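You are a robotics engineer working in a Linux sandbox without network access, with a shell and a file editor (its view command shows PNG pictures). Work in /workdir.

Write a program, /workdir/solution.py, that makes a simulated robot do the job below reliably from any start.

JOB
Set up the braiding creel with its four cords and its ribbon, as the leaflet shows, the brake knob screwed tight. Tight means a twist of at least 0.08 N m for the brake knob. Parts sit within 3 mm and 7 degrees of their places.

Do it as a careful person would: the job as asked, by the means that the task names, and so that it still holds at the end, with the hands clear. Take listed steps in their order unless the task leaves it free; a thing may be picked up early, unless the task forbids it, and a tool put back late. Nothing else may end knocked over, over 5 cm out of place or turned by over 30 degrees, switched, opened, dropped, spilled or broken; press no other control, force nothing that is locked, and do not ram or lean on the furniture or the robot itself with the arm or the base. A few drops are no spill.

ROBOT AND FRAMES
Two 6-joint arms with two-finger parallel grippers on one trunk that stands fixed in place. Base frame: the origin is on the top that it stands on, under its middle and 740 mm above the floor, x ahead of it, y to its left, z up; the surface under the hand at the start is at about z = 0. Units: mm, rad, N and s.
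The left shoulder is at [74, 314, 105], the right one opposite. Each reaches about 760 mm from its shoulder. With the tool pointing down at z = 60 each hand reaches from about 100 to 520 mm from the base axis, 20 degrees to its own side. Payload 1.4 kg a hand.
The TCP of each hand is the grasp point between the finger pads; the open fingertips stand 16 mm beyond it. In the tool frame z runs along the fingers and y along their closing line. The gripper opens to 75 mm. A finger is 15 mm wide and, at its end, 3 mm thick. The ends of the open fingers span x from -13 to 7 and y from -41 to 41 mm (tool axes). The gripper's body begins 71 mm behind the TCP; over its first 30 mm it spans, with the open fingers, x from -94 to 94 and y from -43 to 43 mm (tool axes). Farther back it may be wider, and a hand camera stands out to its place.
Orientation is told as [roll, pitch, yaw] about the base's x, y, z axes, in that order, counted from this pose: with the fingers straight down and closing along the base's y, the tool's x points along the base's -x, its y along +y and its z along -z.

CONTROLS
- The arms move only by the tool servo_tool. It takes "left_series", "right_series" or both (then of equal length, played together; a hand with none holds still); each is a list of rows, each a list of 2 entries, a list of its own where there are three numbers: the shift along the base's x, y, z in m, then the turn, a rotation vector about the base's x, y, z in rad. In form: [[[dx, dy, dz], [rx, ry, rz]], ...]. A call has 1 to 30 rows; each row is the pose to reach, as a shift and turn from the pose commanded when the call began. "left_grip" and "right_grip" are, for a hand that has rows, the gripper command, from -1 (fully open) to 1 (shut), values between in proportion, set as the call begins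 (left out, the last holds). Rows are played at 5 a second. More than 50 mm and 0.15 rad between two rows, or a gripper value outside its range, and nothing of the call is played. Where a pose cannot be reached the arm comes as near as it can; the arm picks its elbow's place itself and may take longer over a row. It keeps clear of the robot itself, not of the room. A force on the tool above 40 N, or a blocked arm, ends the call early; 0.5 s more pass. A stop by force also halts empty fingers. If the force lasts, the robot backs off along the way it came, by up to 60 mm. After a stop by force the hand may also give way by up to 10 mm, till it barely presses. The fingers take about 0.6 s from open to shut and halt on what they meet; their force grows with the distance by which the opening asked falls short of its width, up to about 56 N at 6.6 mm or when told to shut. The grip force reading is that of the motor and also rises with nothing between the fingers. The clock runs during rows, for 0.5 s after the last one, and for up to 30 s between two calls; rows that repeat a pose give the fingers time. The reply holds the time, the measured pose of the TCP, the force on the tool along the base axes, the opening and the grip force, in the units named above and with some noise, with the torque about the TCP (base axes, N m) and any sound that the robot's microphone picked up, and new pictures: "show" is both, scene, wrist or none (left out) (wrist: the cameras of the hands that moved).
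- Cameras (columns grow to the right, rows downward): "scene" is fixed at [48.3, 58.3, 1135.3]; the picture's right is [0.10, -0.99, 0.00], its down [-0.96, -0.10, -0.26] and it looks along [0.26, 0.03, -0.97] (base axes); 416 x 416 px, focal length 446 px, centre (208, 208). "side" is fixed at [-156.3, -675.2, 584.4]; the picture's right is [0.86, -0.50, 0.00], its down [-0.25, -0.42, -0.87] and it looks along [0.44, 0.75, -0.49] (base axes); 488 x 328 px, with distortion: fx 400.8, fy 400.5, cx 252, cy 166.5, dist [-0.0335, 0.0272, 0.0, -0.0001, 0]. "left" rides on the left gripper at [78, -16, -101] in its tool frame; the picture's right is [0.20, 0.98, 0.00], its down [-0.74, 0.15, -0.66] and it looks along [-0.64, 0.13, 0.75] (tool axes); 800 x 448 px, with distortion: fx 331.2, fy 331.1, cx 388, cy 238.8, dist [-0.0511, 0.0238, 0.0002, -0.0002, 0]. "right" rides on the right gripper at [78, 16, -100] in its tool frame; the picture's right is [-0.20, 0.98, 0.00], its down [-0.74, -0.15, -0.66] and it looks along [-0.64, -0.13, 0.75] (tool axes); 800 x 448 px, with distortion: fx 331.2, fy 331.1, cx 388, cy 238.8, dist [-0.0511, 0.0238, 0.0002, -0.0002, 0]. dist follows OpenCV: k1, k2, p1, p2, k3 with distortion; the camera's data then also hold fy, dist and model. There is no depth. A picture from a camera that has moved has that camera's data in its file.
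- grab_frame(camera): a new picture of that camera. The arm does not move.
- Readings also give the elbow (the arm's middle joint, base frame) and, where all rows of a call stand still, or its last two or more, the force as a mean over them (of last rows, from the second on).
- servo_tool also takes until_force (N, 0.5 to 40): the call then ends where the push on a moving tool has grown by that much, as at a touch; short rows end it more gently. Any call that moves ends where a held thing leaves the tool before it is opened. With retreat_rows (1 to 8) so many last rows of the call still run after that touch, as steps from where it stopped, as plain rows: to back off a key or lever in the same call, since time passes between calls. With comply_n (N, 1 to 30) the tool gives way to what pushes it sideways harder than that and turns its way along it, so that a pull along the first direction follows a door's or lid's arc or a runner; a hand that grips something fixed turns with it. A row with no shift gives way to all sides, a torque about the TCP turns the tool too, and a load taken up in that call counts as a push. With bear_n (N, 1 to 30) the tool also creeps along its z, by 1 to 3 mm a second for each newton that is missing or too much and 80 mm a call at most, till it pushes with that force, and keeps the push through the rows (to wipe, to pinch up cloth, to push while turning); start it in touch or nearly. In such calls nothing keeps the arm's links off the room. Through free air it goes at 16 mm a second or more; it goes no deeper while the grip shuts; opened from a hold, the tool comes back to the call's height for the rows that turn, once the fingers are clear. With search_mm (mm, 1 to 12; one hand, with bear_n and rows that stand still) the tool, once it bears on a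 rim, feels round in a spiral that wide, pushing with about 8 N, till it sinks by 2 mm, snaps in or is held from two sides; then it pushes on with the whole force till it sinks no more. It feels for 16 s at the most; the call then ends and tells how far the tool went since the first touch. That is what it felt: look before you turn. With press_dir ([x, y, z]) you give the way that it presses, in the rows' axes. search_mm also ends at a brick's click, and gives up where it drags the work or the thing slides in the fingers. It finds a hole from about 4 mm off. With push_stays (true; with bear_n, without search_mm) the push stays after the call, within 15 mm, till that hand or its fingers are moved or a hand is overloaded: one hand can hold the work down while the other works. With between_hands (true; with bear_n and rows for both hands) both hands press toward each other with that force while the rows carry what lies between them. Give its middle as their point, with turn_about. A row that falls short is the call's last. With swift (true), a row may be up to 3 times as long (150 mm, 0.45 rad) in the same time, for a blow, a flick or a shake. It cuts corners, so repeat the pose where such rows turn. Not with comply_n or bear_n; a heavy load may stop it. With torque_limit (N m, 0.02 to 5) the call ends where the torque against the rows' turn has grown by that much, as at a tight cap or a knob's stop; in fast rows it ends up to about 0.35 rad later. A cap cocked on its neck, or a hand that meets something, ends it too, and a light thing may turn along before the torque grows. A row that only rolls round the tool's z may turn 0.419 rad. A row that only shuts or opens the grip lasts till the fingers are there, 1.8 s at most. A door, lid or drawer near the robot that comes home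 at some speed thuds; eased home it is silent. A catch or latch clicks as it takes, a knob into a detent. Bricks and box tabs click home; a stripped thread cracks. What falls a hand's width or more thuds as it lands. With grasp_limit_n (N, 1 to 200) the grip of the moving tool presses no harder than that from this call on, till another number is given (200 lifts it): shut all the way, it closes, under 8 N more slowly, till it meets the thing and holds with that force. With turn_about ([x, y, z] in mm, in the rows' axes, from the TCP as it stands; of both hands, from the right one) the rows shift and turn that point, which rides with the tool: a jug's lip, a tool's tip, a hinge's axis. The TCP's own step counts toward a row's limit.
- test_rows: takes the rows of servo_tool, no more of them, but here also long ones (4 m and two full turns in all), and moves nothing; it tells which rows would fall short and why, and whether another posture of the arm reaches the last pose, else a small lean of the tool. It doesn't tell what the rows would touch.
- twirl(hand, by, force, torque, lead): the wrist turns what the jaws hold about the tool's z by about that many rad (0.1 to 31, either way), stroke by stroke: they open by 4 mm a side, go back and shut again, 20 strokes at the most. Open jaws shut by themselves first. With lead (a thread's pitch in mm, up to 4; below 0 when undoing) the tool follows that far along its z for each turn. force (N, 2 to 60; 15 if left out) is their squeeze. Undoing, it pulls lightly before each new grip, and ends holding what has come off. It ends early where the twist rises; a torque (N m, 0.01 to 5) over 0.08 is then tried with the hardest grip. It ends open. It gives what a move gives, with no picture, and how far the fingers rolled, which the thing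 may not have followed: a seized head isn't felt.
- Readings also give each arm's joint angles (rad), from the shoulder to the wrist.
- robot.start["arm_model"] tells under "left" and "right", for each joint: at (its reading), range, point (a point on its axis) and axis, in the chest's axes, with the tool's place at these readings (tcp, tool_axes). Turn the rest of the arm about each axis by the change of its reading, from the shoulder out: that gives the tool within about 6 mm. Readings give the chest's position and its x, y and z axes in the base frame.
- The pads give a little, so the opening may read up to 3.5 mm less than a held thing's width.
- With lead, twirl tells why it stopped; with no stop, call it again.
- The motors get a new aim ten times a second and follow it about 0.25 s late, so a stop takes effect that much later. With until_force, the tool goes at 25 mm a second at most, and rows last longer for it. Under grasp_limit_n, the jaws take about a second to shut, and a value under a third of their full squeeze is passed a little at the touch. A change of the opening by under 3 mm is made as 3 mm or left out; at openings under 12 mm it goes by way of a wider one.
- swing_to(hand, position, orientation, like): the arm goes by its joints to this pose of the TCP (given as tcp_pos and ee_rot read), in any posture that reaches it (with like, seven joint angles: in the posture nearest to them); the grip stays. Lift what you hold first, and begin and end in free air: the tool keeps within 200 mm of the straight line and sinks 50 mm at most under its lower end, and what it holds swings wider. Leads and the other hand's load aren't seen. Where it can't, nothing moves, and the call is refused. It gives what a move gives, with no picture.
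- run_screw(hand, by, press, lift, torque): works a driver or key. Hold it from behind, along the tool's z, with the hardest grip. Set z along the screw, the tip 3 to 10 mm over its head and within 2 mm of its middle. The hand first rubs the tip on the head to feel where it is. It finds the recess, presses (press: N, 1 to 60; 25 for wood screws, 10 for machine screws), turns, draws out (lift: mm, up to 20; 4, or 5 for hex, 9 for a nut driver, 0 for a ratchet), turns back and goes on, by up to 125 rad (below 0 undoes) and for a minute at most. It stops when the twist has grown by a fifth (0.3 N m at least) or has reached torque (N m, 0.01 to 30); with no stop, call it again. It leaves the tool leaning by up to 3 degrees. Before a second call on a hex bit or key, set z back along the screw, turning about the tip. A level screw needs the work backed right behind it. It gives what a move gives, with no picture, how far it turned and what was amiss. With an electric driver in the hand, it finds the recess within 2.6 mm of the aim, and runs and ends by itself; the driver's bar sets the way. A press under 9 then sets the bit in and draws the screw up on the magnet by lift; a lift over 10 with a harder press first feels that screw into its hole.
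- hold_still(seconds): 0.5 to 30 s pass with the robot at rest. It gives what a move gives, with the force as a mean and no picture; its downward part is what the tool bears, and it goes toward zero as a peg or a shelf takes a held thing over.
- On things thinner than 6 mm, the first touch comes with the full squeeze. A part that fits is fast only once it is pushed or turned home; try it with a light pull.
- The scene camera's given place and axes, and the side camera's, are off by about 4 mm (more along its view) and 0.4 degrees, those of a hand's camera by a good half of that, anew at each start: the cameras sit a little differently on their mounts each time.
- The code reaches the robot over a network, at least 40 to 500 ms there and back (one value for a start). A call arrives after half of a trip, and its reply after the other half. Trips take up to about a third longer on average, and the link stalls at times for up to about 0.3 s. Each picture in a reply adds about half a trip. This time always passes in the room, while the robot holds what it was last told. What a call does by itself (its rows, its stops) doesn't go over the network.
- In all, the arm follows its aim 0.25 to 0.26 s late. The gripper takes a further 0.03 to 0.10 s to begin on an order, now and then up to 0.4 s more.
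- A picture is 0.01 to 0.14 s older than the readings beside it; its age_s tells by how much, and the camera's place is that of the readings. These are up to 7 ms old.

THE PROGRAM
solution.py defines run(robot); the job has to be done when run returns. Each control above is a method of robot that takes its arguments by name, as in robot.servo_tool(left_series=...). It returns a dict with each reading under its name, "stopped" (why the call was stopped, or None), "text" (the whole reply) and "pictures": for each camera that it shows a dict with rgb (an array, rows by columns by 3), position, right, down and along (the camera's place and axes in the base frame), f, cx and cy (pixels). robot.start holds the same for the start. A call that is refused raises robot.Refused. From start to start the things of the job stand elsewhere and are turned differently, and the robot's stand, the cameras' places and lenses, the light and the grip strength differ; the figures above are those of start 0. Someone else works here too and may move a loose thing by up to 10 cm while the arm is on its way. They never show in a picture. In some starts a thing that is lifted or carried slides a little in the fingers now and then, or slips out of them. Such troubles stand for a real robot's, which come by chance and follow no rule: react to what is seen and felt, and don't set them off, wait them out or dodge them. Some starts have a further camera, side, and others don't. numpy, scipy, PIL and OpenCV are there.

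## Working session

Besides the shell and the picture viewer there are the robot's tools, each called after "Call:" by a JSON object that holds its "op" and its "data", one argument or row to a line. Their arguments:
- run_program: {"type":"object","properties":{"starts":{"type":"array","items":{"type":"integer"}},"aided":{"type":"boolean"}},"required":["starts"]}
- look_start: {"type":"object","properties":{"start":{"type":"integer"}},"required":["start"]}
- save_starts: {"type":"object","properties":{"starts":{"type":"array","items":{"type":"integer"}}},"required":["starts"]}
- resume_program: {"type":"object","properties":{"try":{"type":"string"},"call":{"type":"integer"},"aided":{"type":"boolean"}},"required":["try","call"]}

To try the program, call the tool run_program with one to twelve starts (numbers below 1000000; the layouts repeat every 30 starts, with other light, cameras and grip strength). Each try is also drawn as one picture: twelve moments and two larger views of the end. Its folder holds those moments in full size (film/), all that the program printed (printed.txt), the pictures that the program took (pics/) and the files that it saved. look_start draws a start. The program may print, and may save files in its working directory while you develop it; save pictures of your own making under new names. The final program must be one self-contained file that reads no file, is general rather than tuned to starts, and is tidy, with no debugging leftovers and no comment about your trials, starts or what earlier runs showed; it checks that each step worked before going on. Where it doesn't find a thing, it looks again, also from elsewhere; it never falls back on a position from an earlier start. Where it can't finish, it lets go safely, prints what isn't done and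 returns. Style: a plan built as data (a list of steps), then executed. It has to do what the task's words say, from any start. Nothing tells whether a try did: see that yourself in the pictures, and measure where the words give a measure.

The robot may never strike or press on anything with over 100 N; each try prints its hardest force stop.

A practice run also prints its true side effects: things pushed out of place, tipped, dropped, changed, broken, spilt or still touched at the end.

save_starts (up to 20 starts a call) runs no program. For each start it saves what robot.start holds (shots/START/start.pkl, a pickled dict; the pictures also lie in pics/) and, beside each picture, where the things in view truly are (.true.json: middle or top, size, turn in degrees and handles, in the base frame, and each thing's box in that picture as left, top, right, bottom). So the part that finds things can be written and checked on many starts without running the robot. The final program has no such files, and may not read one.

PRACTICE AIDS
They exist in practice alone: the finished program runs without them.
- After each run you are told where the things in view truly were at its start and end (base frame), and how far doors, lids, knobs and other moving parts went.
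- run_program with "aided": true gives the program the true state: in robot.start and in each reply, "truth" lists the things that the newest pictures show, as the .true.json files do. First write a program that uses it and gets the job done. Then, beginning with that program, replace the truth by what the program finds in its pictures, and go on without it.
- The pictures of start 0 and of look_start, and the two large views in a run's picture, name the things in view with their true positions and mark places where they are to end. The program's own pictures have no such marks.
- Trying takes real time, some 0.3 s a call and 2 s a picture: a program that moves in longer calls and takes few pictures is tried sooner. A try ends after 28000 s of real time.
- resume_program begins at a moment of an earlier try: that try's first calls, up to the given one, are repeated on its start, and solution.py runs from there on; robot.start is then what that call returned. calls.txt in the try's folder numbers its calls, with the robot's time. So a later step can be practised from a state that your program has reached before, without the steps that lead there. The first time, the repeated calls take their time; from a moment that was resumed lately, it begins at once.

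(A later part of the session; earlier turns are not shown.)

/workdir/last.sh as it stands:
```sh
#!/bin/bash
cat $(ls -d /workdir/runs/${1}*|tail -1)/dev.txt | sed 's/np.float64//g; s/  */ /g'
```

Call:
{"op": "run_program", "data": {
  "starts": [37,39,43,52,47,35],
  "aided": true
}}

```text
start 37: the program ran to its end; ended at 1509 s after 669 calls; force stops 0; side effects: none; picture: runs/028_start37/film.png
truly, at the start (base frame, mm): creel base middle [340.0, 160.0, 61.0], turned 0.0 degrees; creel spindle middle [446.0, 493.0, 51.0], turned 20.0 degrees; cord bobbin middle [524.0, 362.0, 25.0], turned -162.0 degrees; creel spindle middle [395.0, 265.0, 51.0], turned -173.0 degrees; cord bobbin middle [222.0, 370.0, 34.0], turned -15.0 degrees; creel spindle middle [391.0, 440.0, 19.0], turned -178.0 degrees; cord bobbin middle [262.0, 449.0, 34.0], turned 34.0 degrees; creel spindle middle [377.0, 49.0, 51.0], turned 151.0 degrees; cord bobbin middle [304.0, 325.0, 34.0], turned 151.0 degrees; ribbon bobbin middle [267.0, -317.0, 18.0], turned 0.0 degrees; brake disc middle [423.0, -272.0, 15.0], turned 161.0 degrees; guide comb middle [410.0, -175.0, 36.0], turned -90.0 degrees; brake knob middle [274.0, -229.0, 20.0], turned -73.0 degrees; blue work board middle [340.0, 100.0, 13.0], turned -90.0 degrees; leaflet middle [615.0, 100.0, 133.0], turned -90.0 degrees; napkin middle [275.0, 663.0, 19.0], its own corners [[280.0, 776.0, 1.0], [317.0, 684.0, 1.0], [235.0, 569.0, 1.0], [190.0, 722.0, 1.0]], 33% lying open
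truly, at the end (base frame, mm): creel base middle [339.0, 161.0, 61.0], turned 0.0 degrees; creel spindle middle [452.0, 149.0, 59.0], turned -25.0 degrees; cord bobbin middle [227.0, 148.0, 68.0], turned 158.0 degrees; creel spindle middle [274.0, 200.0, 59.0], turned 168.0 degrees; cord bobbin middle [274.0, 200.0, 68.0], turned -109.0 degrees; creel spindle middle [228.0, 148.0, 59.0], turned 134.0 degrees; cord bobbin middle [406.0, 201.0, 68.0], turned -26.0 degrees; creel spindle middle [406.0, 201.0, 59.0], turned 166.0 degrees; cord bobbin middle [451.0, 149.0, 68.0], turned 135.0 degrees; ribbon bobbin middle [340.0, 176.0, 82.0], turned 22.0 degrees; brake disc middle [339.0, 176.0, 97.0], turned -134.0 degrees; guide comb middle [340.0, 107.0, 60.0], turned 0.0 degrees; brake knob middle [339.0, 176.0, 113.0], turned 29.0 degrees; napkin middle [275.0, 663.0, 19.0], its own corners [[280.0, 776.0, 1.0], [317.0, 684.0, 1.0], [235.0, 569.0, 1.0], [190.0, 722.0, 1.0]], 33% lying open
Looking again: the ribbon bobbin is not where it was
Looking again: the right arm cannot reach there
Looking again: the right arm cannot reach there
The creel is set up.

start 39: the program ran to its end; ended at 1339 s after 631 calls; force stops 0; side effects: none; picture: runs/028_start39/film.png
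truly, at the start (base frame, mm): creel base middle [390.0, 110.0, 61.0], turned 0.0 degrees; creel spindle middle [463.0, 441.0, 51.0], turned 163.0 degrees; cord bobbin middle [528.0, 395.0, 34.0], turned -106.0 degrees; creel spindle middle [421.0, 214.0, 51.0], turned 47.0 degrees; cord bobbin middle [331.0, 410.0, 34.0], turned -76.0 degrees; creel spindle middle [457.0, 398.0, 51.0], turned -78.0 degrees; cord bobbin middle [272.0, 258.0, 34.0], turned -54.0 degrees; creel spindle middle [502.0, 191.0, 33.0], turned 157.0 degrees; cord bobbin middle [345.0, 250.0, 34.0], turned -90.0 degrees; ribbon bobbin middle [295.0, -228.0, 18.0], turned 107.0 degrees; brake disc middle [517.0, -199.0, 15.0], turned 78.0 degrees; guide comb middle [460.0, -225.0, 36.0], turned -90.0 degrees; brake knob middle [445.0, -337.0, 20.0], turned -143.0 degrees; napkin middle [325.0, 613.0, 19.0], its own corners [[330.0, 726.0, 1.0], [367.0, 634.0, 1.0], [285.0, 519.0, 1.0], [240.0, 672.0, 1.0]], 33% lying open; blue work board middle [390.0, 50.0, 13.0], turned -90.0 degrees; leaflet middle [670.0, 58.0, 133.0], turned -90.0 degrees
truly, at the end (base frame, mm): creel base middle [390.0, 111.0, 61.0], turned 0.0 degrees; creel spindle middle [456.0, 151.0, 59.0], turned 110.0 degrees; cord bobbin middle [457.0, 151.0, 68.0], turned -139.0 degrees; creel spindle middle [324.0, 150.0, 59.0], turned 26.0 degrees; cord bobbin middle [323.0, 151.0, 68.0], turned -132.0 degrees; creel spindle middle [502.0, 99.0, 59.0], turned -126.0 degrees; cord bobbin middle [502.0, 98.0, 68.0], turned -82.0 degrees; creel spindle middle [278.0, 99.0, 59.0], turned -106.0 degrees; cord bobbin middle [277.0, 99.0, 68.0], turned -128.0 degrees; ribbon bobbin middle [391.0, 125.0, 82.0], turned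 116.0 degrees; brake disc middle [391.0, 126.0, 97.0], turned 117.0 degrees; guide comb middle [390.0, 58.0, 60.0], turned -180.0 degrees; brake knob middle [390.0, 126.0, 113.0], turned -75.0 degrees; napkin middle [325.0, 613.0, 19.0], its own corners [[330.0, 726.0, 1.0], [367.0, 634.0, 1.0], [285.0, 519.0, 1.0], [240.0, 672.0, 1.0]], 33% lying open
The creel is set up.

start 43: the program ran to its end; ended at 1487 s after 526 calls; force stops 0; side effects: none; picture: runs/028_start43/film.png
truly, at the start (base frame, mm): creel base middle [390.0, 110.0, 61.0], turned 0.0 degrees; creel spindle middle [439.0, 473.0, 51.0], turned -158.0 degrees; cord bobbin middle [561.0, 397.0, 32.0], turned -130.0 degrees; creel spindle middle [526.0, -35.0, 51.0], turned 119.0 degrees; cord bobbin middle [351.0, 347.0, 34.0], turned -30.0 degrees; creel spindle middle [480.0, 418.0, 51.0], turned -147.0 degrees; cord bobbin middle [323.0, 421.0, 34.0], turned 153.0 degrees; creel spindle middle [539.0, 178.0, 17.0], turned 60.0 degrees; cord bobbin middle [333.0, 247.0, 34.0], turned 38.0 degrees; ribbon bobbin middle [313.0, -271.0, 18.0], turned -134.0 degrees; brake disc middle [319.0, -388.0, 15.0], turned -38.0 degrees; guide comb middle [460.0, -225.0, 36.0], turned -90.0 degrees; brake knob middle [509.0, -288.0, 20.0], turned -122.0 degrees; napkin middle [325.0, 613.0, 19.0], its own corners [[330.0, 726.0, 1.0], [367.0, 634.0, 1.0], [285.0, 519.0, 1.0], [240.0, 672.0, 1.0]], 33% lying open; blue work board middle [390.0, 50.0, 13.0], turned -90.0 degrees; leaflet middle [664.0, 58.0, 133.0], turned -90.0 degrees
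truly, at the end (base frame, mm): creel base middle [390.0, 111.0, 61.0], turned 0.0 degrees; creel spindle middle [456.0, 151.0, 59.0], turned 157.0 degrees; cord bobbin middle [561.0, 397.0, 31.0], turned -129.0 degrees; creel spindle middle [324.0, 151.0, 59.0], turned 147.0 degrees; cord bobbin middle [351.0, 347.0, 34.0], turned -30.0 degrees; creel spindle middle [502.0, 99.0, 59.0], turned 152.0 degrees; cord bobbin middle [323.0, 421.0, 34.0], turned 153.0 degrees; creel spindle middle [541.0, 179.0, 17.0], turned 92.0 degrees; cord bobbin middle [333.0, 247.0, 34.0], turned 37.0 degrees; ribbon bobbin middle [389.0, 126.0, 82.0], turned -89.0 degrees; brake disc middle [389.0, 126.0, 97.0], turned 46.0 degrees; guide comb middle [460.0, -225.0, 36.0], turned -90.0 degrees; brake knob middle [390.0, 126.0, 113.0], turned -38.0 degrees; napkin middle [325.0, 613.0, 19.0], its own corners [[330.0, 726.0, 1.0], [367.0, 634.0, 1.0], [285.0, 519.0, 1.0], [240.0, 672.0, 1.0]], 33% lying open
Looking again: no spindle is to be seen
Looking again: the spindle is not where it was
Looking again: the spindle is not where it was
Looking again: the spindle is not where it was
Looking again: the spindle is not where it was
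Not done: the four spindles in their holes; the four cord bobbins on the spindles; the comb in its slot

start 52: the program ran to its end; ended at 1540 s after 659 calls; force stops 0; side effects: none; picture: runs/028_start52/film.png
truly, at the start (base frame, mm): creel base middle [390.0, 160.0, 61.0], turned 0.0 degrees; creel spindle middle [484.0, 493.0, 51.0], turned 60.0 degrees; cord bobbin middle [572.0, 460.0, 29.0], turned -70.0 degrees; creel spindle middle [459.0, 57.0, 51.0], turned -2.0 degrees; cord bobbin middle [423.0, 533.0, 34.0], turned -91.0 degrees; creel spindle middle [579.0, 352.0, 10.0], turned -86.0 degrees; cord bobbin middle [357.0, 462.0, 34.0], turned 166.0 degrees; creel spindle middle [322.0, 38.0, 51.0], turned -123.0 degrees; cord bobbin middle [345.0, 300.0, 34.0], turned -90.0 degrees; ribbon bobbin middle [402.0, -339.0, 18.0], turned -104.0 degrees; brake disc middle [313.0, -240.0, 15.0], turned 28.0 degrees; guide comb middle [460.0, -175.0, 36.0], turned -90.0 degrees; brake knob middle [529.0, -224.0, 20.0], turned -1.0 degrees; napkin middle [325.0, 663.0, 19.0], its own corners [[330.0, 776.0, 1.0], [367.0, 684.0, 1.0], [285.0, 569.0, 1.0], [240.0, 722.0, 1.0]], 33% lying open; blue work board middle [390.0, 100.0, 13.0], turned -90.0 degrees
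truly, at the end (base frame, mm): creel base middle [390.0, 161.0, 61.0], turned 0.0 degrees; creel spindle middle [502.0, 148.0, 59.0], turned 22.0 degrees; cord bobbin middle [572.0, 460.0, 29.0], turned -70.0 degrees; creel spindle middle [324.0, 200.0, 59.0], turned 6.0 degrees; cord bobbin middle [423.0, 533.0, 34.0], turned -91.0 degrees; creel spindle middle [580.0, 355.0, 10.0], turned -86.0 degrees; cord bobbin middle [357.0, 462.0, 34.0], turned 166.0 degrees; creel spindle middle [456.0, 201.0, 59.0], turned -95.0 degrees; cord bobbin middle [345.0, 300.0, 34.0], turned -90.0 degrees; ribbon bobbin middle [390.0, 175.0, 82.0], turned -7.0 degrees; brake disc middle [389.0, 175.0, 97.0], turned 77.0 degrees; guide comb middle [460.0, -175.0, 36.0], turned -90.0 degrees; brake knob middle [390.0, 176.0, 113.0], turned 65.0 degrees; napkin middle [325.0, 663.0, 19.0], its own corners [[330.0, 776.0, 1.0], [367.0, 684.0, 1.0], [285.0, 569.0, 1.0], [240.0, 722.0, 1.0]], 33% lying open
Looking again: the ribbon bobbin is not where it was
Looking again: the left arm was stopped: stopped in row 8 (left hand): the held thing left the tool; the commanded pose is now the measured one
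Looking again: the left arm was stopped: stopped in row 7 (left hand): the held thing left the tool; the commanded pose is now the measured one
Looking again: the spindle is not where it was
Looking again: the spindle is not where it was
Not done: the four spindles in their holes; the four cord bobbins on the spindles; the comb in its slot

start 47: the program ran to its end; ended at 1172 s after 558 calls; force stops 0; side effects: none; picture: runs/028_start47/film.png
truly, at the start (base frame, mm): creel base middle [340.0, 160.0, 61.0], turned 0.0 degrees; creel spindle middle [406.0, 517.0, 51.0], turned -146.0 degrees; cord bobbin middle [441.0, 408.0, 34.0], turned -40.0 degrees; creel spindle middle [425.0, -10.0, 51.0], turned -63.0 degrees; cord bobbin middle [361.0, 414.0, 34.0], turned 77.0 degrees; creel spindle middle [507.0, 432.0, 42.0], turned -11.0 degrees; cord bobbin middle [278.0, 438.0, 34.0], turned 98.0 degrees; creel spindle middle [371.0, 19.0, 51.0], turned -163.0 degrees; cord bobbin middle [274.0, 282.0, 34.0], turned 51.0 degrees; ribbon bobbin middle [352.0, -203.0, 18.0], turned 28.0 degrees; brake disc middle [255.0, -299.0, 15.0], turned 149.0 degrees; guide comb middle [410.0, -175.0, 36.0], turned -90.0 degrees; brake knob middle [398.0, -352.0, 14.0], turned 58.0 degrees; napkin middle [275.0, 663.0, 19.0], its own corners [[280.0, 776.0, 1.0], [317.0, 684.0, 1.0], [235.0, 569.0, 1.0], [190.0, 722.0, 1.0]], 33% lying open; blue work board middle [340.0, 100.0, 13.0], turned -90.0 degrees
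truly, at the end (base frame, mm): creel base middle [339.0, 161.0, 61.0], turned 0.0 degrees; creel spindle middle [406.0, 201.0, 59.0], turned 143.0 degrees; cord bobbin middle [272.0, 201.0, 68.0], turned -83.0 degrees; creel spindle middle [273.0, 201.0, 59.0], turned -46.0 degrees; cord bobbin middle [227.0, 150.0, 68.0], turned 72.0 degrees; creel spindle middle [227.0, 149.0, 59.0], turned -81.0 degrees; cord bobbin middle [450.0, 150.0, 68.0], turned 46.0 degrees; creel spindle middle [451.0, 149.0, 59.0], turned -136.0 degrees; cord bobbin middle [406.0, 202.0, 68.0], turned 39.0 degrees; ribbon bobbin middle [339.0, 177.0, 82.0], turned 40.0 degrees; brake disc middle [339.0, 176.0, 97.0], turned -133.0 degrees; guide comb middle [340.0, 108.0, 60.0], turned 0.0 degrees; brake knob middle [339.0, 176.0, 113.0], turned -133.0 degrees; napkin middle [275.0, 663.0, 19.0], its own corners [[280.0, 776.0, 1.0], [317.0, 684.0, 1.0], [235.0, 569.0, 1.0], [190.0, 722.0, 1.0]], 33% lying open
Looking again: the left arm was stopped: stopped in row 4 (left hand): the held thing left the tool; the commanded pose is now the measured one
The creel is set up.

start 35: the program ran to its end; ended at 1021 s after 455 calls; force stops 0; side effects: none; picture: runs/028_start35/film.png
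truly, at the start (base frame, mm): creel base middle [390.0, 110.0, 61.0], turned 0.0 degrees; creel spindle middle [503.0, 351.0, 51.0], turned 12.0 degrees; cord bobbin middle [486.0, 501.0, 31.0], turned 125.0 degrees; creel spindle middle [430.0, 250.0, 52.0], turned -90.0 degrees; cord bobbin middle [360.0, 427.0, 34.0], turned -23.0 degrees; creel spindle middle [566.0, 296.0, 42.0], turned -75.0 degrees; cord bobbin middle [281.0, 383.0, 34.0], turned -122.0 degrees; creel spindle middle [433.0, 209.0, 51.0], turned -94.0 degrees; cord bobbin middle [379.0, 250.0, 34.0], turned -13.0 degrees; ribbon bobbin middle [294.0, -252.0, 18.0], turned -26.0 degrees; brake disc middle [374.0, -237.0, 15.0], turned -114.0 degrees; guide comb middle [460.0, -225.0, 36.0], turned -90.0 degrees; brake knob middle [305.0, -383.0, 20.0], turned 109.0 degrees; napkin middle [325.0, 613.0, 19.0], its own corners [[330.0, 726.0, 1.0], [367.0, 634.0, 1.0], [285.0, 519.0, 1.0], [240.0, 672.0, 1.0]], 33% lying open; blue work board middle [390.0, 50.0, 13.0], turned -90.0 degrees; leaflet middle [678.0, 50.0, 133.0], turned -90.0 degrees
truly, at the end (base frame, mm): creel base middle [390.0, 111.0, 61.0], turned 0.0 degrees; creel spindle middle [501.0, 99.0, 59.0], turned 2.0 degrees; cord bobbin middle [277.0, 99.0, 68.0], turned 17.0 degrees; creel spindle middle [456.0, 151.0, 59.0], turned -107.0 degrees; cord bobbin middle [323.0, 151.0, 68.0], turned -82.0 degrees; creel spindle middle [278.0, 98.0, 59.0], turned -121.0 degrees; cord bobbin middle [457.0, 151.0, 68.0], turned -164.0 degrees; creel spindle middle [324.0, 151.0, 59.0], turned -109.0 degrees; cord bobbin middle [501.0, 99.0, 68.0], turned -47.0 degrees; ribbon bobbin middle [389.0, 125.0, 82.0], turned 13.0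 degrees; brake disc middle [389.0, 126.0, 97.0], turned -74.0 degrees; guide comb middle [390.0, 57.0, 60.0], turned -180.0 degrees; brake knob middle [390.0, 126.0, 113.0], turned -159.0 degrees; napkin middle [325.0, 613.0, 19.0], its own corners [[330.0, 726.0, 1.0], [367.0, 634.0, 1.0], [285.0, 519.0, 1.0], [240.0, 672.0, 1.0]], 33% lying open
The creel is set up.
```

```bash
cd /workdir && tar czf bak/src_028.tgz src xc.py; cat v/ps.txt; ls -l --time-style=full-iso runs/028*/dev.txt | awk '{print $7,$9}'; for s in 37 39 47 35; do echo "--- $s"; ./last.sh 028_start$s | grep -E "=====|cpu|UNPL|servo|swing" | sed 's/===== //; s/ seat [0-9]s//; s/cord bobbin/bo/; s/spindle/sp/' | cut -c1-110; done
```

```text
USER       PID %CPU %MEM    VSZ   RSS TTY      STAT START   TIME COMMAND
               total        used        free      shared  buff/cache   available
Mem:            3984        3010         883          13         311         974
Swap:              0           0           0
02:38:40.644804565 runs/028_start35/dev.txt
02:46:33.108827152 runs/028_start37/dev.txt
02:46:29.284826969 runs/028_start39/dev.txt
02:45:27.131377550 runs/028_start43/dev.txt
02:40:53.088810897 runs/028_start47/dev.txt
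02:46:01.925762028 runs/028_start52/dev.txt
--- 37
survey #39 34s leaflet [178. -60. -0.]
#39 ribbon bobbin R t32 p56 r-51/-2 c1.5 [ -73 -476 9]>[ 0 15 73]
TROUBLE #42 the ribbon bobbin is not where it was
survey #78 31s leaflet [178. -60. -0.]
#78 ribbon bobbin R t32 p56 r75/-2 c1.8 [-122 -436 9]>[ 0 15 73]
TROUBLE #88 the right arm cannot reach there
survey #132 31s leaflet [178. -60. 0.]
#132 ribbon bobbin R t32 p56 r58/-2 c1.6 [-121 -439 9]>[ 0 15 73]
TROUBLE #145 the right arm cannot reach there
survey #189 32s leaflet [178. -60. -0.]
#189 ribbon bobbin R t32 p56 r-47/-2 c1.7 [-116 -441 9]>[ 0 15 73]
#214 brake disc R t0 p38 r35/24 c3.8 [ 83 -432 9]>[ -5 -205 9] 2s
#231 brake disc L t8 p38 r6/-6 c0.6 [ -7 -206 9]>[ 0 15 91]
#256 brake knob R t0 p32 r0/-21 c2.7 [ -66 -388 9]>[ -65 -160 9] 1s
#272 brake knob L t8 p32 r-6/8 c0.1 [ -65 -161 9]>[ 0 15 102]
#368 sp L t16 p10 r2/6 c0.2 [106 333 9]>[112 -12 17]
#391 sp L t8 p10 r6/0 c0.0 [ 37 -110 9]>[66 40 17]
#413 sp L t8 p10 r-7/-6 c0.0 [ 55 105 9]>[-66 40 17]
#435 sp L t-98 p10 r-106/1 c8.6 [ 54 239 24]>[-113 -181 24] 13s
#450 sp L t-60 p10 r3/-47 c3.9 [-113 -184 24]>[-112 -12 17]
#529 bo L t16 p44 r-6/5 c0.2 [-36 165 9]>[112 -12 43]
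#556 bo L t16 p44 r7/0 c0.2 [-78 289 9]>[66 40 43]
#584 bo L t8 p44 r36/-6 c0.1 [-118 210 9]>[-66 40 43]
#606 bo L t24 p44 r-13/-5 c0.4 [184 202 0]>[-112 -12 43]
#635 comb L t32 p8 r-38/39 c1.2 [ 71 -334 9]>[ 0 -52 33]
cpu 188 s, 669 calls
--- 39
survey #39 38s leaflet [183. -52. -0.]
#39 ribbon bobbin L t32 p56 r26/-2 c1.3 [ -95 -337 9]>[ 0 15 73]
#62 brake disc R t8 p38 r6/7 c3.6 [ 127 -308 9]>[ -5 -160 9] 2s
#81 brake disc L t8 p38 r2/-2 c0.7 [ -4 -160 9]>[ 0 15 91]
#107 brake knob R t0 p32 r2/-2 c3.7 [ 55 -447 9]>[ -65 -160 9] 1s
#123 brake knob L t8 p32 r8/-2 c0.7 [ -66 -159 9]>[ 0 15 102]
#225 sp L t24 p10 r-2/-20 c0.4 [ 67 288 9]>[112 -12 17]
#247 sp L t16 p10 r2/5 c0.2 [ 73 331 9]>[66 40 17]
#272 sp L t8 p10 r4/-1 c0.0 [ 31 104 9]>[-66 40 17]
#297 sp L t-68 p10 r103/-50 c4.3 [109 118 13]>[-112 -12 17]
#350 bo L t24 p44 r2/-20 c0.4 [-118 147 9]>[112 -12 43]
#374 bo L t16 p44 r2/6 c0.2 [138 285 9]>[66 40 43]
#440 bo L t8 p44 r2/-1 c0.0 [-59 300 9]>[-66 40 43]
#467 bo L t8 p44 r2/-3 c0.0 [-45 140 9]>[-112 -12 43]
#492 comb R t16 p8 r-84/50 c0.9 [ 70 -334 9]>[ 0 -52 33]
cpu 85 s, 631 calls
--- 47
survey #39 34s leaflet [178. -7. -0.]
#39 ribbon bobbin L t32 p56 r18/-6 c1.3 [ 12 -362 9]>[ 0 15 73]
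#66 brake disc R t0 p38 r2/4 c3.8 [ -85 -458 9]>[ -65 -205 9] 3s
#82 brake disc L t8 p38 r-1/-6 c0.6 [ -66 -207 9]>[ 0 15 91]
#107 brake knob R t16 p32 r52/-6 c3.4 [ 59 -507 5]>[ -65 -160 9] 0s
#125 brake knob L t8 p32 r-4/-6 c0.0 [ -67 -162 9]>[ 0 15 102]
#223 sp L t8 p10 r-2/6 c0.0 [ 31 -140 9]>[112 -12 17]
#248 sp L t8 p10 r5/0 c0.0 [ 66 357 9]>[66 40 17]
#272 sp L t16 p10 r-3/-5 c0.2 [ 85 -169 9]>[-66 40 17]
#297 sp L t16 p10 r6/-3 c0.2 [167 272 0]>[-112 -12 17]
#323 bo L t16 p44 r1/6 c0.2 [-62 278 9]>[112 -12 43]
#348 bo L t8 p44 r0/1 c0.0 [-66 122 9]>[66 40 43]
#377 bo L t8 p44 r5/-5 c0.0 [ 21 254 9]>[-66 40 43]
 #387 servo_tool: stopped in row 4 (left hand): the held thing left the tool; the commanded pose is now the me
TROUBLE #387 the left arm was stopped: stopped in row 4 (left hand): the held thing left the tool; the command
TROUBLE #389 the bo has left the fingers
survey #423 19s leaflet [178. -7. -1.]
#423 bo L t8 p44 r-5/-5 c0.0 [103 248 9]>[-66 40 43]
#452 bo L t-60 p44 r0/-59 c3.0 [ 65 327 31]>[-112 -12 43]
 #473 servo_tool: left hand out of reach, approached as far as the arm can: row 4 (row 4: the arm would meet t
 #474 servo_tool: left hand out of reach, approached as far as the arm can: row 3 (row 3: the arm would meet t
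#478 comb L t32 p8 r-37/41 c1.2 [ 71 -334 9]>[ 0 -52 33]
cpu 96 s, 558 calls
--- 35
survey #39 39s leaflet [191. -60. -0.]
#39 ribbon bobbin R t32 p56 r6/6 c1.3 [ -93 -361 9]>[ 0 15 73]
#64 brake disc R t8 p38 r6/7 c3.6 [ -15 -346 9]>[ -5 -160 9] 3s
#79 brake disc L t8 p38 r2/-2 c0.6 [ -6 -161 9]>[ 0 15 91]
#106 brake knob R t0 p32 r-2/-2 c3.5 [ -82 -493 9]>[ -65 -160 9] 1s
#121 brake knob L t8 p32 r-7/-2 c0.6 [ -66 -159 9]>[ 0 15 102]
#226 sp L t16 p10 r-2/-6 c0.3 [113 241 9]>[112 -12 17]
#252 sp L t16 p10 r6/5 c0.2 [ 41 140 9]>[66 40 17]
#272 sp L t8 p10 r-3/-1 c0.0 [43 99 9]>[-66 40 17]
#291 sp L t24 p10 r1/-2 c0.4 [176 186 0]>[-112 -12 17]
#317 bo L t24 p44 r-2/-20 c0.4 [-11 139 9]>[112 -12 43]
#342 bo L t16 p44 r5/5 c0.2 [-109 272 9]>[66 40 43]
#367 bo L t8 p44 r5/-1 c0.0 [-30 316 9]>[-66 40 43]
#392 bo L t24 p44 r31/-2 c0.4 [ 96 381 8]>[-112 -12 43]
#422 comb R t24 p8 r-88/50 c1.3 [ 71 -334 9]>[ 0 -52 33]
cpu 86 s, 455 calls
```

```bash
cd /workdir && cat > seg.sh <<'EOF'
#!/bin/bash
# seg.sh RUN from to : log lines between two call numbers, shortened
./last.sh $1 | python -c "
import sys,re
a,b=int(sys.argv[1]),int(sys.argv[2]); n=0
for l in sys.stdin:
    m=re.search(r'#(\d+)',l)
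    if m: n=int(m.group(1))
    if a<=n<=b:
        l=re.sub(r' M \[[^\]]*\]','',l); l=re.sub(r'w ([\d.]+) [-\d.]+',r'w\1',l); l=l.replace('locate ','loc ').replace('cord bobbin','bo').replace('ribbon bobbin','ri').replace('spindle','sp').replace('[ ','[').replace(' ]',']').replace(',','')
        l=re.sub(r'\[([-\d.]+ [-\d.]+ [-\d.]+) ([-\d.]+) ([-\d.]+) ([-\d.]+)\]',lambda m:'[%s|%d %d %d]'%(m.group(1),*[round(float(x)) for x in m.groups()[1:]]),l)
        print(l.strip()[:170])
" $2 $3
EOF
chmod +x seg.sh; ./seg.sh 028_start39 492 524; echo ...; ./seg.sh 028_start39 600 631 | tail -22
```

```text
look l #492 [-0. 0.2 -0.4|0 0 -3] 478/513
===== #492 comb R t16 p8 r-84/50 c0.9 [70 -334 9]>[0 -52 33] seat 0s
look r #496 [-0.5 -1.9 -0.8|7 -8 -2] 254/278
loc comb 0.72 [-0.2 -2.8 0.2|0 4 5] [70.2 -337. 9.5] err [-0. -2. 0.5] tilt 0/0
#497 miss [-1.9 -0.5 0.5|-2 0 1] F [-1.4 0.4 0.6] w24.3
look r #498 [-0.3 0.3 0.2|0 0 0] 189/221
loc comb 0.71 [-0.2 -2.9 0.1|0 4 7] [70.2 -337.2 9.4] err [0. -2.1 0.4] tilt 0/0
#499 miss [-0.6 -0.8 0.9|0 2 -3] F [-0.1 -0.1 0.2] w24.3
#500 grip F [-0.6 0.1 1.9] w7.6
look r #501 [-0. 0.4 0.1|0 0 1] 226/244
loc comb 0.71 [0.1 -2.8 0.2|0 2 -4] [70.4 -337.1 9.5] err [0.2 -2. 0.5] tilt 0/1
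look r #504 [-0.1 -1.7 0.5|0 0 0] 385/471 held 100/116 [1.1 -53.7 60.5]err [-0.8 -0.7 0.5] tilt 0/0
loc comb 0.85 [-0.1 0.4 0.5|4 -1 4] [1. -53.3 61.1] err [-1. -0.4 1.1] tilt 0/0
loc comb 0.84 [-0.3 0.4 -0.2|4 -1 3] [0.9 -53.3 60.3] err [-1.1 -0.5 0.3] tilt 0/0
loc comb 0.90 [0.4 1.5 2.6|-1 -38 26] [1.5 -52.2 63.1] err [-1.5 0.8 3.1] tilt 0/2
#505 miss [-0. -2.1 -1.1|-2 5 0] F [0.6 -0.4 -0.3] w7.6 [-0.2 -54.2 53.7]
#506 miss [0.1 -1.8 1.8|-2 5 -2] F [0.6 -0.7 -0.5] w7.6 [-0.1 -53.9 51.6]
look r #507 [0.4 -0.6 -0.2|-1 2 -1] 362/442 held 101/112 [0. -54.9 51.2]err [-1.8 0.2 1.2] tilt 0/0
loc comb 0.86 [-0.1 0.4 0.6|4 -2 3] [0. -54.9 51.3] err [-1.8 0.2 1.3] tilt 0/0
loc comb 0.81 [-0.6 0.5 0.8|4 -1 4] [-0.5 -54.8 51.5] err [-2.3 0.3 1.5] tilt 0/0
loc comb 0.89 [0.6 1.4 2.2|0 -35 24] [0.7 -53.9 52.8] err [-2. 1.4 2.8] tilt 0/2
#508 miss [0.8 -1.6 -0.9|-1 4 -2] F [1.4 -0.3 1.3] w7.6 [0.6 -53.8 49.]
#509 miss [0.6 -1.2 -0.7|-2 1 -6] F [-0.7 -2.0 -0.4] w7.6 [0.5 -53.5 49.3]
#510 miss [0.9 -0.7 -0.|1 -1 -6] F [-1.4 -2.0 -1.0] w7.6 [0.9 -52.8 50.]
#511 miss [0.2 -0.7 6.8|1 -5 -2] F [0.8 1.9 3.2] w7.6 [0.4 -52.7 45.]
look r #512 [0.1 -0.3 0.6|0 1 0] 346/420 held 81/88 [0.4 -53.1 45.3]err [-1.7 -0.1 0.3] tilt 1/0
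loc comb 0.86 [-1.5 0.5 -0.3|2 -10 3] [-1.1 -52.5 46.7] err [-3.5 0.4 1.7] tilt 1/1
#514 miss [-0.7 1.2 0.4|1 -3 4] F [-2.0 -3.0 -1.5] w7.6 [-0.6 -50.6 55.5]
#515 miss [-1.6 0.9 -0.8|0 3 3] F [2.0 2.2 0.9] w7.6 [-1.7 -51. 49.1]
look r #516 [-0.8 0.2 -0.1|-1 0 3] 345/437 held 103/117 [-2.3 -50.4 48.9]err [-3.2 0.6 1.9] tilt 0/0
loc comb 0.87 [0.2 -0.2 -1.2|0 -1 -2] [-2. -50.6 47.7] err [-3. 0.4 0.7] tilt 0/0
loc comb 0.87 [0.4 -0.2 -1.4|0 -1 -2] [-1.9 -50.7 47.5] err [-2.8 0.4 0.5] tilt 0/0
loc comb 0.91 [2.8 0.1 0.9|-5 -43 9] [0.5 -50.3 49.8] err [-1.6 0.8 2.7] tilt 0/2
#517 miss [-1.2 0.9 -0.3|0 0 7] F [-2.1 -2.8 -0.5] w7.6 [-1.3 -50.8 49.7]
#518 miss [-1.1 0.8 0.6|1 -1 -2] F [-0.9 -0.1 -2.0] w7.6 [-1.1 -51.2 50.6]
#519 miss [-1. 1.1 0.3|0 -2 -2] F [-2.6 -2.0 -1.3] w7.6 [-1. -51. 50.3]
#520 miss [-1. 0.8 6.9|4 -5 2] F [1.4 1.2 2.7] w7.6 [-0.8 -50.9 45.1]
look r #521 [-0. -0.2 0.3|1 0 0] 347/425 held 85/94 [-0.7 -51.1 45.4]err [-2.8 -0.2 0.4] tilt 1/0
loc comb 0.86 [0.2 0.3 -0.2|0 -8 5] [-0.5 -50.8 46.8] err [-2.9 0.1 1.8] tilt 1/1
#523 miss [-1.8 1.1 1.|4 -1 5] F [-1.1 -2.4 -1.1] w7.6 [-1.8 -50.6 56.]
#524 miss [-2.1 -0.3 -1.1|-6 3 6] F [-0.1 -0.4 1.6] w7.6 [-2.2 -52.3 48.8]
...
#602 miss [-0.2 -0.4 -0.6|-2 1 -2] F [-2.3 -2.2 -1.6] w7.6 [1.4 -49. 49.4]
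#603 miss [-0.9 -1.8 4.3|-4 2 -4] F [1.8 2.9 3.2] w7.6 [0.7 -50.6 42.3]
#605 miss [-2.8 -1.4 -4.|-10 8 6] F [1.2 1.7 -1.1] w7.6 [-1.9 -57.4 50.7]
#606 miss [-1.6 -0.2 -1.4|-7 4 4] F [1.0 2.8 0.3] w7.6 [-0.5 -56.1 48.5]
#607 miss [-1.1 1.1 -1.2|-1 2 -2] F [0.4 0.4 -1.0] w7.6 [0. -54.8 48.7]
#608 miss [-0.8 0.8 -1.|-2 0 -2] F [1.0 1.9 0.2] w7.6 [0.4 -55.2 49.]
#609 miss [-1. 0.9 -1.|-1 3 0] F [1.4 2.1 1.1] w7.6 [0.1 -55. 48.9]
#610 miss [-1.1 0.3 10.2|10 -6 7] F [0.8 1.9 5.9] w7.6 [0.3 -55. 48.4]
#612 miss [0.6 -1.8 1.8|4 -2 -6] F [-1.4 -2.7 -1.0] w7.6 [-3. -51.7 56.9]
#613 miss [0.4 -1.5 -0.3|0 -1 1] F [0.4 0.7 1.1] w7.6 [-3.2 -51.3 49.8]
#614 miss [0.9 -0.2 1.|-1 0 -2] F [-1.5 -3.5 -1.5] w7.6 [-2.7 -50.2 51.]
#615 miss [0.8 -0.6 -0.|-2 2 -2] F [1.3 1.5 0.6] w7.6 [-2.9 -50.6 49.9]
#616 miss [0.7 -0.6 -0.|-2 2 -2] F [0.7 2.4 0.5] w7.6 [-3. -50.6 49.9]
#617 miss [0.2 -0.8 -0.5|-7 7 -1] F [2.6 1.6 1.0] w7.6 [-3.7 -51. 37.3]
#618 miss [-3.1 0.9 2.9|-1 2 5] F [1.2 2.5 2.7] w7.6 [-3.1 -51. 34.3]
#619 grip F [1.7 1.9 -0.2] w24.7 [-1.2 -50.9 31.8]
look r #621 [0. -1.1 0.6|-1 -1 -1] 448/565
look l #625 [-0.5 -0.2 -0.5|-2 0 -1] 244/280
look l #627 [-0.2 0.4 0.8|0 0 -2] 304/341
look l #629 [-0.4 0.9 0.1|-1 1 2] 266/284
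seated comb 393/600 bobbin 151/274 e knob 175/236 e disc 154/201 bobbin 218/342 bobbin 323/461 bobbin 120/230 bobbin 69/206 pindle 24/44 pindle 20/33 pindle 21/37 pindle 
cpu 85 s 631 calls
```

```bash
cd /workdir && cat > ins.py <<'EOF'
# per insertion: tries, error of the held part's estimate at the entry look
import sys,re,glob
for f in sorted(sum([glob.glob(f'runs/{a}*/dev.txt') for a in sys.argv[1:]],[])):
    txt=open(f).read().replace('np.float64',''); out=[]
    for seg in txt.split('===== ')[1:]:
        h=seg.split('\n')[0]
        if ' seat' not in h: continue
        m=re.match(r'#(\d+) (.*?) ([LR]) t(-?\d+)',h); calls=[int(x) for x in re.findall(r'#(\d+)',seg)]
        held=re.findall(r'held .*?err \[([^\]]*)\] tilt (\d+)/(\d+)',seg)
        e=held[1] if len(held)>1 else ('','','')
        out.append('%s%s%s #%s n%d (%s)'%(m.group(2).split()[-1][:2] if 'ribbon' not in h else 'ri',m.group(3),m.group(4),m.group(1),calls[-1]-calls[0],' '.join(e[0].split())))
    print(f.split('/')[1][4:],'; '.join(out))
EOF
python ins.py 028
```

```text
start35 riR32 #39 n25 (-1.6 -1.1 -0.1); diL8 #79 n27 (1. 0.3 -2.1); knL8 #121 n105 (-0.2 0.3 0.1); spL16 #226 n26 (-0.1 0.3 -0.8); spL16 #252 n20 (1.3 -0.7 -1.6); spL8 #272 n19 (0.4 -1.8 -0.9); spL24 #291 n26 (-0.4 -0.2 0.2); boL24 #317 n25 (0.9 -0.9 -0.9); boL16 #342 n25 (0.4 -0.6 -0.7); boL8 #367 n25 (0.3 -1. 0.1); boL24 #392 n30 (-0.3 -0.4 0.1); coR24 #422 n32 (-1.3 -0.2 0.2)
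start37 riR32 #39 n3 (); riR32 #78 n9 (); riR32 #132 n12 (); riR32 #189 n25 (-2. -1.3 0.3); diL8 #231 n25 (0.3 -0. -1.7); knL8 #272 n96 (-0.2 -0.1 -0.7); spL16 #368 n23 (0.7 -0.6 -0.1); spL8 #391 n22 (-0.1 -0.2 -0.4); spL8 #413 n22 (0.3 -1.4 -0.4); spL-60 #450 n79 (-0.9 -0.2 0.3); boL16 #529 n27 (1.1 -1.6 0.1); boL16 #556 n28 (1.6 -0.7 -0.9); boL8 #584 n22 (-0.1 -0.8 0.1); boL24 #606 n29 (-0.1 -0.6 -0.1); coL32 #635 n33 (-0.5 0.4 -0.6)
start39 riL32 #39 n23 (-1.7 0.4 0.1); diL8 #81 n26 (1.1 -0.1 -1.5); knL8 #123 n102 (-0.3 0.3 0.1); spL24 #225 n22 (0.1 -0.3 -1.4); spL16 #247 n25 (0.4 -0.4 -0.5); spL8 #272 n25 (-0.2 -1. 1.1); spL-68 #297 n53 (-1.1 -0.8 2.1); boL24 #350 n24 (0.9 -0.2 -0.7); boL16 #374 n66 (0.2 -0.2 0.); boL8 #440 n27 (-0.3 -0.7 -0.1); boL8 #467 n25 (-0.3 -1. 0.3); coR16 #492 n137 (-1.8 0.2 1.2)
start43 riR32 #46 n26 (-2. -0.3 -0.4); diL8 #88 n30 (1.1 -0.4 -2.); knL8 #136 n111 (-0.6 0.4 0.5); spL24 #247 n26 (0.6 -1.5 -1.); spL16 #273 n20 (-1. -1.2 0.4); spR32 #293 n25 (0. 1. -1.5)
start47 riL32 #39 n27 (1.3 -0.3 -1.5); diL8 #82 n25 (0.4 -0.1 -1.); knL8 #125 n98 (-0.1 -0.1 0.); spL8 #223 n25 (0.9 -1.9 -0.6); spL8 #248 n24 (-0.3 -1. -0.6); spL16 #272 n25 (0.6 -1. 0.); spL16 #297 n26 (0.2 -1.5 0.1); boL16 #323 n25 (0.7 -1.6 0.1); boL8 #348 n29 (1. -1.5 -0.6); boL8 #377 n10 (); boL8 #423 n29 (0.9 -1.2 0.7); boL-60 #452 n26 (1.3 -0.9 -0.4); coL32 #478 n79 (1. -0.4 1.4)
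start52 riR42 #45 n12 (); riR42 #106 n128 (-5.4 -0.1 0.1); diL8 #250 n26 (0.5 0.5 -1.8); knL8 #295 n104 (-0.7 -0.2 -0.5); knL8 #442 n17 (); knL8 #502 n18 (); spL16 #520 n24 (0.9 -0.5 0.1); spL8 #544 n26 (0.5 -0.2 -0.9); spL16 #570 n25 (-0.1 -1.3 0.)
```

```bash
cd /workdir && ./seg.sh 028_start39 385 424; echo; ./seg.sh 028_start37 463 490
```

```text
look l #386 [-0.5 -0.1 0.1|0 -1 0] 365/387 held 153/211 [62.8 40. 112.]err [-0. -1. -0.] tilt 0/0
loc bo 0.71 [-0.2 0. 0.|2 3 0] [62.6 40. 112.] err [-0.2 -1. -0.] tilt 0/0
loc bo 0.73 [4.2 -0.7 -2.3|-4 -16 0] [67.1 39.3 109.7] err [3.8 -1.6 -2.3] tilt 0/1
loc bo 0.65 [9.7 -2.4 -3.9|-41 -119 -1] [72.5 37.6 108.1] err [6.7 -2.4 -4.1] tilt 0/7
#387 miss [0.7 -0.6 -0.2|-3 -3 -3] F [1.2 -0.8 1.1] w42.6 [66.8 39.3 108.8]
#388 miss [0.2 -0.9 -1.9|-1 4 -1] F [2.1 -0.4 1.4] w42.6 [66.1 39.1 102.1]
look l #389 [-0. -0.4 -0.1|1 -1 -1] 372/394 held 149/212 [66.1 38.8 102.]err [0.2 -0.2 0.] tilt 0/0
loc bo 0.69 [-0.3 0.1 0.1|3 3 0] [66. 38.8 102.1] err [0.1 -0.2 0.1] tilt 0/0
loc bo 0.72 [4.3 -0.6 -2.3|-3 -16 0] [70.6 38.1 99.8] err [4.2 -0.8 -2.3] tilt 0/1
loc bo 0.65 [9.6 -2.3 -3.8|-47 -116 -1] [75.9 36.4 98.2] err [7. -1.4 -4.] tilt 0/7
#390 miss [0.3 -0.6 -0.5|-1 -2 -3] F [-2.5 1.7 -2.0] w42.6 [66.4 39.4 103.6]
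#391 miss [1.2 -0.8 6.2|-7 -18 -4] F [2.4 -1.2 3.9] w42.6 [67.9 38.9 98.4]
look l #392 [-0.3 0.4 0.2|-1 -2 1] 369/396 held 147/202 [68.4 39.1 98.8]err [3.8 -0.7 -2.2] tilt 1/1
loc bo 0.70 [-0.2 0. -1.5|-2 -12 0] [68.2 39.1 99.5] err [3.3 -0.6 -1.5] tilt 1/2
#394 miss [0.3 0.2 0.2|0 -4 2] F [-2.7 1.0 -1.5] w42.6 [66.4 40.3 109.3]
#395 miss [-0.5 -0.6 -1.7|0 4 0] F [0.6 -0.3 0.5] w42.6 [65.3 39.3 102.3]
look l #396 [0.6 -0.5 -0.1|2 0 1] 388/411 held 152/203 [65.8 39.1 102.1]err [3.9 -0.9 -1.9] tilt 2/0
loc bo 0.73 [0.3 0. -0.3|2 0 0] [66.1 39.1 101.8] err [4.2 -1. -2.2] tilt 2/0
loc bo 0.72 [0.4 -0. -0.4|1 0 0] [66.2 39.1 101.8] err [4.3 -1. -2.2] tilt 2/0
loc bo 0.64 [5.7 -1.9 -2.5|-44 -91 -1] [71.5 37.2 99.7] err [7.3 -1.8 -4.4] tilt 2/6
#397 miss [0.3 -0.5 -1.9|3 5 1] F [1.1 0.1 -0.5] w42.6 [66.1 39.7 102.1]
#398 miss [0.2 -0.1 -1.6|3 5 1] F [0.8 -0.6 0.3] w42.6 [66. 40.1 102.4]
#399 miss [0. -0.6 -1.1|0 4 2] F [3.1 -1.8 0.5] w42.6 [65.9 39.4 102.9]
#400 miss [0.5 -1.1 6.6|-5 -11 -1] F [2.2 -0.3 3.3] w42.6 [66.9 38.7 98.7]
look l #401 [-0.2 -0.3 0.1|0 0 1] 386/409 held 149/202 [67.3 38.3 98.9]err [3.9 -1.6 -2.1] tilt 1/1
loc bo 0.72 [-0.2 0.1 -1.7|-1 -5 0] [67.1 38.4 99.3] err [3.6 -1.5 -1.7] tilt 1/1
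#403 miss [-0.7 -0.4 0.8|0 -4 1] F [-1.7 0.2 -2.4] w42.6 [65.4 39.6 109.8]
#404 miss [-0.1 -0.2 -2.2|1 2 1] F [0.8 -1.8 -0.3] w42.6 [65.9 39.8 101.8]
look l #405 [0.1 -0.6 -0.7|1 1 -2] 389/413 held 147/202 [65.9 39.1 100.9]err [4. -0.9 -2.1] tilt 2/0
loc bo 0.71 [0.4 -0.2 -0.5|-1 2 0] [66.3 39. 100.4] err [4.4 -1.1 -2.6] tilt 2/0
loc bo 0.71 [0.5 -0.2 -0.6|-1 2 0] [66.4 39. 100.3] err [4.5 -1.1 -2.7] tilt 2/0
loc bo 0.64 [5.9 -2. -2.8|-47 -88 -1] [71.8 37.1 98.1] err [7.7 -1.8 -5.] tilt 2/6
#406 miss [-1.4 0. -2.2|3 9 0] F [-0.2 0.3 -0.7] w42.6 [64.2 40.1 101.7]
#407 miss [0.3 -1.3 0.4|0 -2 -2] F [1.2 0.1 -0.3] w42.6 [66.4 38.7 104.4]
#408 miss [0.8 -0.7 0.8|-1 -3 2] F [2.2 -0.8 0.5] w42.6 [66.9 39.2 104.8]
#409 miss [-0.6 -0.3 6.4|-4 -12 -1] F [1.8 -1.1 2.2] w42.6 [65.9 39.5 98.5]
#411 miss [-1.4 -0.1 0.5|-2 -3 0] F [-2.7 0.4 -2.7] w42.6 [66.1 39.8 109.5]
#412 miss [-0.7 -0.4 0.3|-1 0 1] F [-0.4 0.6 1.3] w42.6 [66.7 39.6 104.3]
#413 miss [-0.7 -0.6 0.3|-1 1 0] F [-2.5 0.8 -1.3] w42.6 [66.7 39.4 104.3]
#414 miss [-0.5 -0.3 0.3|-1 1 0] F [-2.8 0.6 -1.3] w42.6 [66.8 39.6 104.3]
#415 miss [0.2 -0.8 6.4|-5 -13 -1] F [2.0 -0.7 3.2] w42.6 [68.1 39. 98.5]
#417 miss [-0.9 -0.3 1.2|-2 3 3] F [-2.3 1.2 -2.3] w42.6 [63.6 38.4 110.2]
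#418 miss [0.4 0.2 -1.|1 4 5] F [1.7 -1.0 0.2] w42.6 [64.9 39.1 103.]
#419 miss [-0.1 0.5 6.3|-7 -14 4] F [1.8 -0.6 2.5] w42.6 [65.1 39. 98.4]
#421 miss [-1. -1.1 0.1|0 0 0] F [-3.1 0.9 -1.3] w42.6 [65.2 41. 109.1]
#422 miss [-0.6 -0.7 0.8|1 3 0] F [1.7 -1.0 -0.4] w42.6 [65.5 41.5 104.7]
#423 miss [-0.4 -0.7 0.8|0 1 0] F [1.5 -1.0 0.8] w42.6 [65.7 41.5 104.7]
#424 miss [-0.4 -0.6 0.8|0 1 0] F [1.5 -1.5 0.8] w42.6 [65.7 41.6 104.7]

look l #464 [1.3 -0.3 -1.1|-3 -6 2] 477/552 held 32/55 [-108.3 -14.6 47.2]err [-0.6 -0.2 0.2] tilt 2/1
loc sp 0.56 [-0. 0.1 0.1|3 0 0] [-108.3 -14.5 47.3] err [-0.7 -0.2 0.3] tilt 2/1
loc sp 0.53 [-0.3 0.1 0.4|3 0 0] [-108.6 -14.5 47.5] err [-0.9 -0.2 0.5] tilt 2/1
loc sp 0.53 [-0.4 0.2 0.4|5 1 0] [-108.6 -14.3 47.5] err [-0.9 -0.2 0.5] tilt 2/0
#465 miss [1.5 0.7 2.3|5 -10 3] F [0.6 0.7 1.6] w8.6 [-110. -11. 43.4]
#466 miss [1.7 -0.1 1.8|6 -5 0] F [0.2 0.4 0.4] w8.6 [-110.1 -11.8 37.9]
look l #467 [0.4 0. -0.5|-2 -1 1] 466/543 held 30/56 [-109.6 -12. 37.3]err [-0.9 -0.2 0.3] tilt 2/0
loc sp 0.50 [-0. 0.1 0.1|3 -1 0] [-109.6 -12.1 37.2] err [-0.9 -0.2 0.2] tilt 2/0
loc sp 0.50 [-0.2 0.2 0.1|4 1 0] [-109.8 -12. 37.3] err [-1. -0.2 0.3] tilt 2/0
loc sp 0.50 [-0.3 0.1 0.1|3 3 0] [-109.9 -12.1 37.2] err [-1. -0.3 0.2] tilt 2/0
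#468 miss [1.5 0. 1.|2 -7 1] F [0.6 -0.8 0.0] w8.6 [-110.2 -11.9 37.1]
#469 miss [1.4 0.1 0.8|2 -7 4] F [-0.4 -0.4 0.6] w8.6 [-110.2 -11.8 36.9]
#470 miss [1.3 0.1 0.7|2 -7 4] F [-0.3 -0.4 -0.6] w8.6 [-110.3 -11.8 36.8]
#471 miss [2. 0.2 9.3|28 -13 -14] F [-1.6 0.2 4.2] w8.6 [-109.3 -10.6 33.5]
look l #472 [0.4 -0.1 0.1|-1 0 -3] 459/537 held 30/56 [-108.8 -11. 33.6]err [-0.5 -0.2 0.6] tilt 3/2
loc sp 0.47 [0.4 0.1 0.|0 0 0] [-108.3 -10.8 33.] err [-0. -0.1 -0.] tilt 3/2
#474 miss [0.9 -0.2 -1.|20 -5 -2] F [-0.7 -1.8 -1.2] w8.6 [-110.9 -11.2 40.1]
#475 miss [0.8 -0.5 1.6|10 -4 -5] F [0.4 -1.5 0.3] w8.6 [-111. -12. 37.7]
look l #476 [-0.1 -0.1 -0.6|0 0 0] 464/546 held 27/53 [-110.9 -12.1 37.1]err [-0.1 -0.5 0.1] tilt 2/1
loc sp 0.48 [-0. -0. 0.2|0 -1 0] [-111. -12.1 37.3] err [-0.2 -0.5 0.3] tilt 2/1
loc sp 0.49 [-0.5 0. 0.5|1 1 0] [-111.4 -12. 37.6] err [-0.6 -0.5 0.6] tilt 2/1
loc sp 0.50 [-0.2 -0. 0.3|0 0 0] [-111.1 -12.1 37.4] err [-0.4 -0.5 0.4] tilt 2/1
#477 miss [0.6 -0.5 0.9|8 -4 -2] F [-0.6 0.2 -0.2] w8.6 [-111.2 -12.1 37.]
#478 miss [0.6 -0.5 0.8|9 -4 0] F [-0.4 -1.5 -0.1] w8.6 [-111.2 -12.1 36.9]
#479 miss [0.6 -0.4 0.9|10 -5 -2] F [-0.3 -1.0 0.3] w8.6 [-111.1 -11.9 36.9]
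#480 miss [0.1 -0.3 7.8|24 -10 -8] F [-1.5 -1.2 3.7] w8.6 [-111.4 -11.1 32.]
look l #481 [0.2 -0.4 0.4|0 1 -2] 455/531 held 28/55 [-111.2 -11.5 32.3]err [-0.6 -0.5 0.3] tilt 2/1
loc sp 0.48 [-0.4 -0.1 -0.1|0 0 0] [-111.6 -11.6 32.9] err [-1. -0.6 0.9] tilt 2/1
#483 miss [-0. -1.7 -0.5|19 -4 -12] F [-0.9 -1.7 -1.6] w8.6 [-111.7 -12.8 40.7]
#484 miss [0.2 -0.7 1.7|5 -8 -3] F [-0.6 0.5 0.4] w8.6 [-111.4 -12.4 37.8]
look l #485 [-0.2 0.2 -0.4|-1 -1 -1] 458/541 held 30/56 [-111.6 -12.3 37.3]err [-0.9 -0.5 1.3] tilt 2/1
loc sp 0.51 [-0. 0.1 -0.1|1 1 0] [-111.6 -12.3 37.2] err [-0.9 -0.5 1.2] tilt 2/0
loc sp 0.50 [-0.3 0.1 -0.1|2 4 0] [-111.8 -12.2 37.2] err [-1. -0.4 1.2] tilt 2/0
loc sp 0.51 [-0.3 0.3 -0.3|3 5 0] [-111.8 -12.1 37.] err [-1. -0.4 1.] tilt 2/0
#486 miss [0.2 -1. 0.4|3 -3 -8] F [0.2 -0.5 0.1] w8.6 [-111.6 -12.9 36.5]
#487 miss [0.2 -0.9 1.|7 -5 -7] F [0.5 1.2 0.4] w8.6 [-111.5 -12.6 37.]
#488 miss [0.6 -0.5 0.8|7 -5 -6] F [-0.5 -0.8 0.2] w8.6 [-111.1 -12.1 36.9]
#489 miss [0.5 -0.7 9.|20 -11 -10] F [-3.4 -1.7 7.1] w8.6 [-110.9 -11.8 33.2]
```

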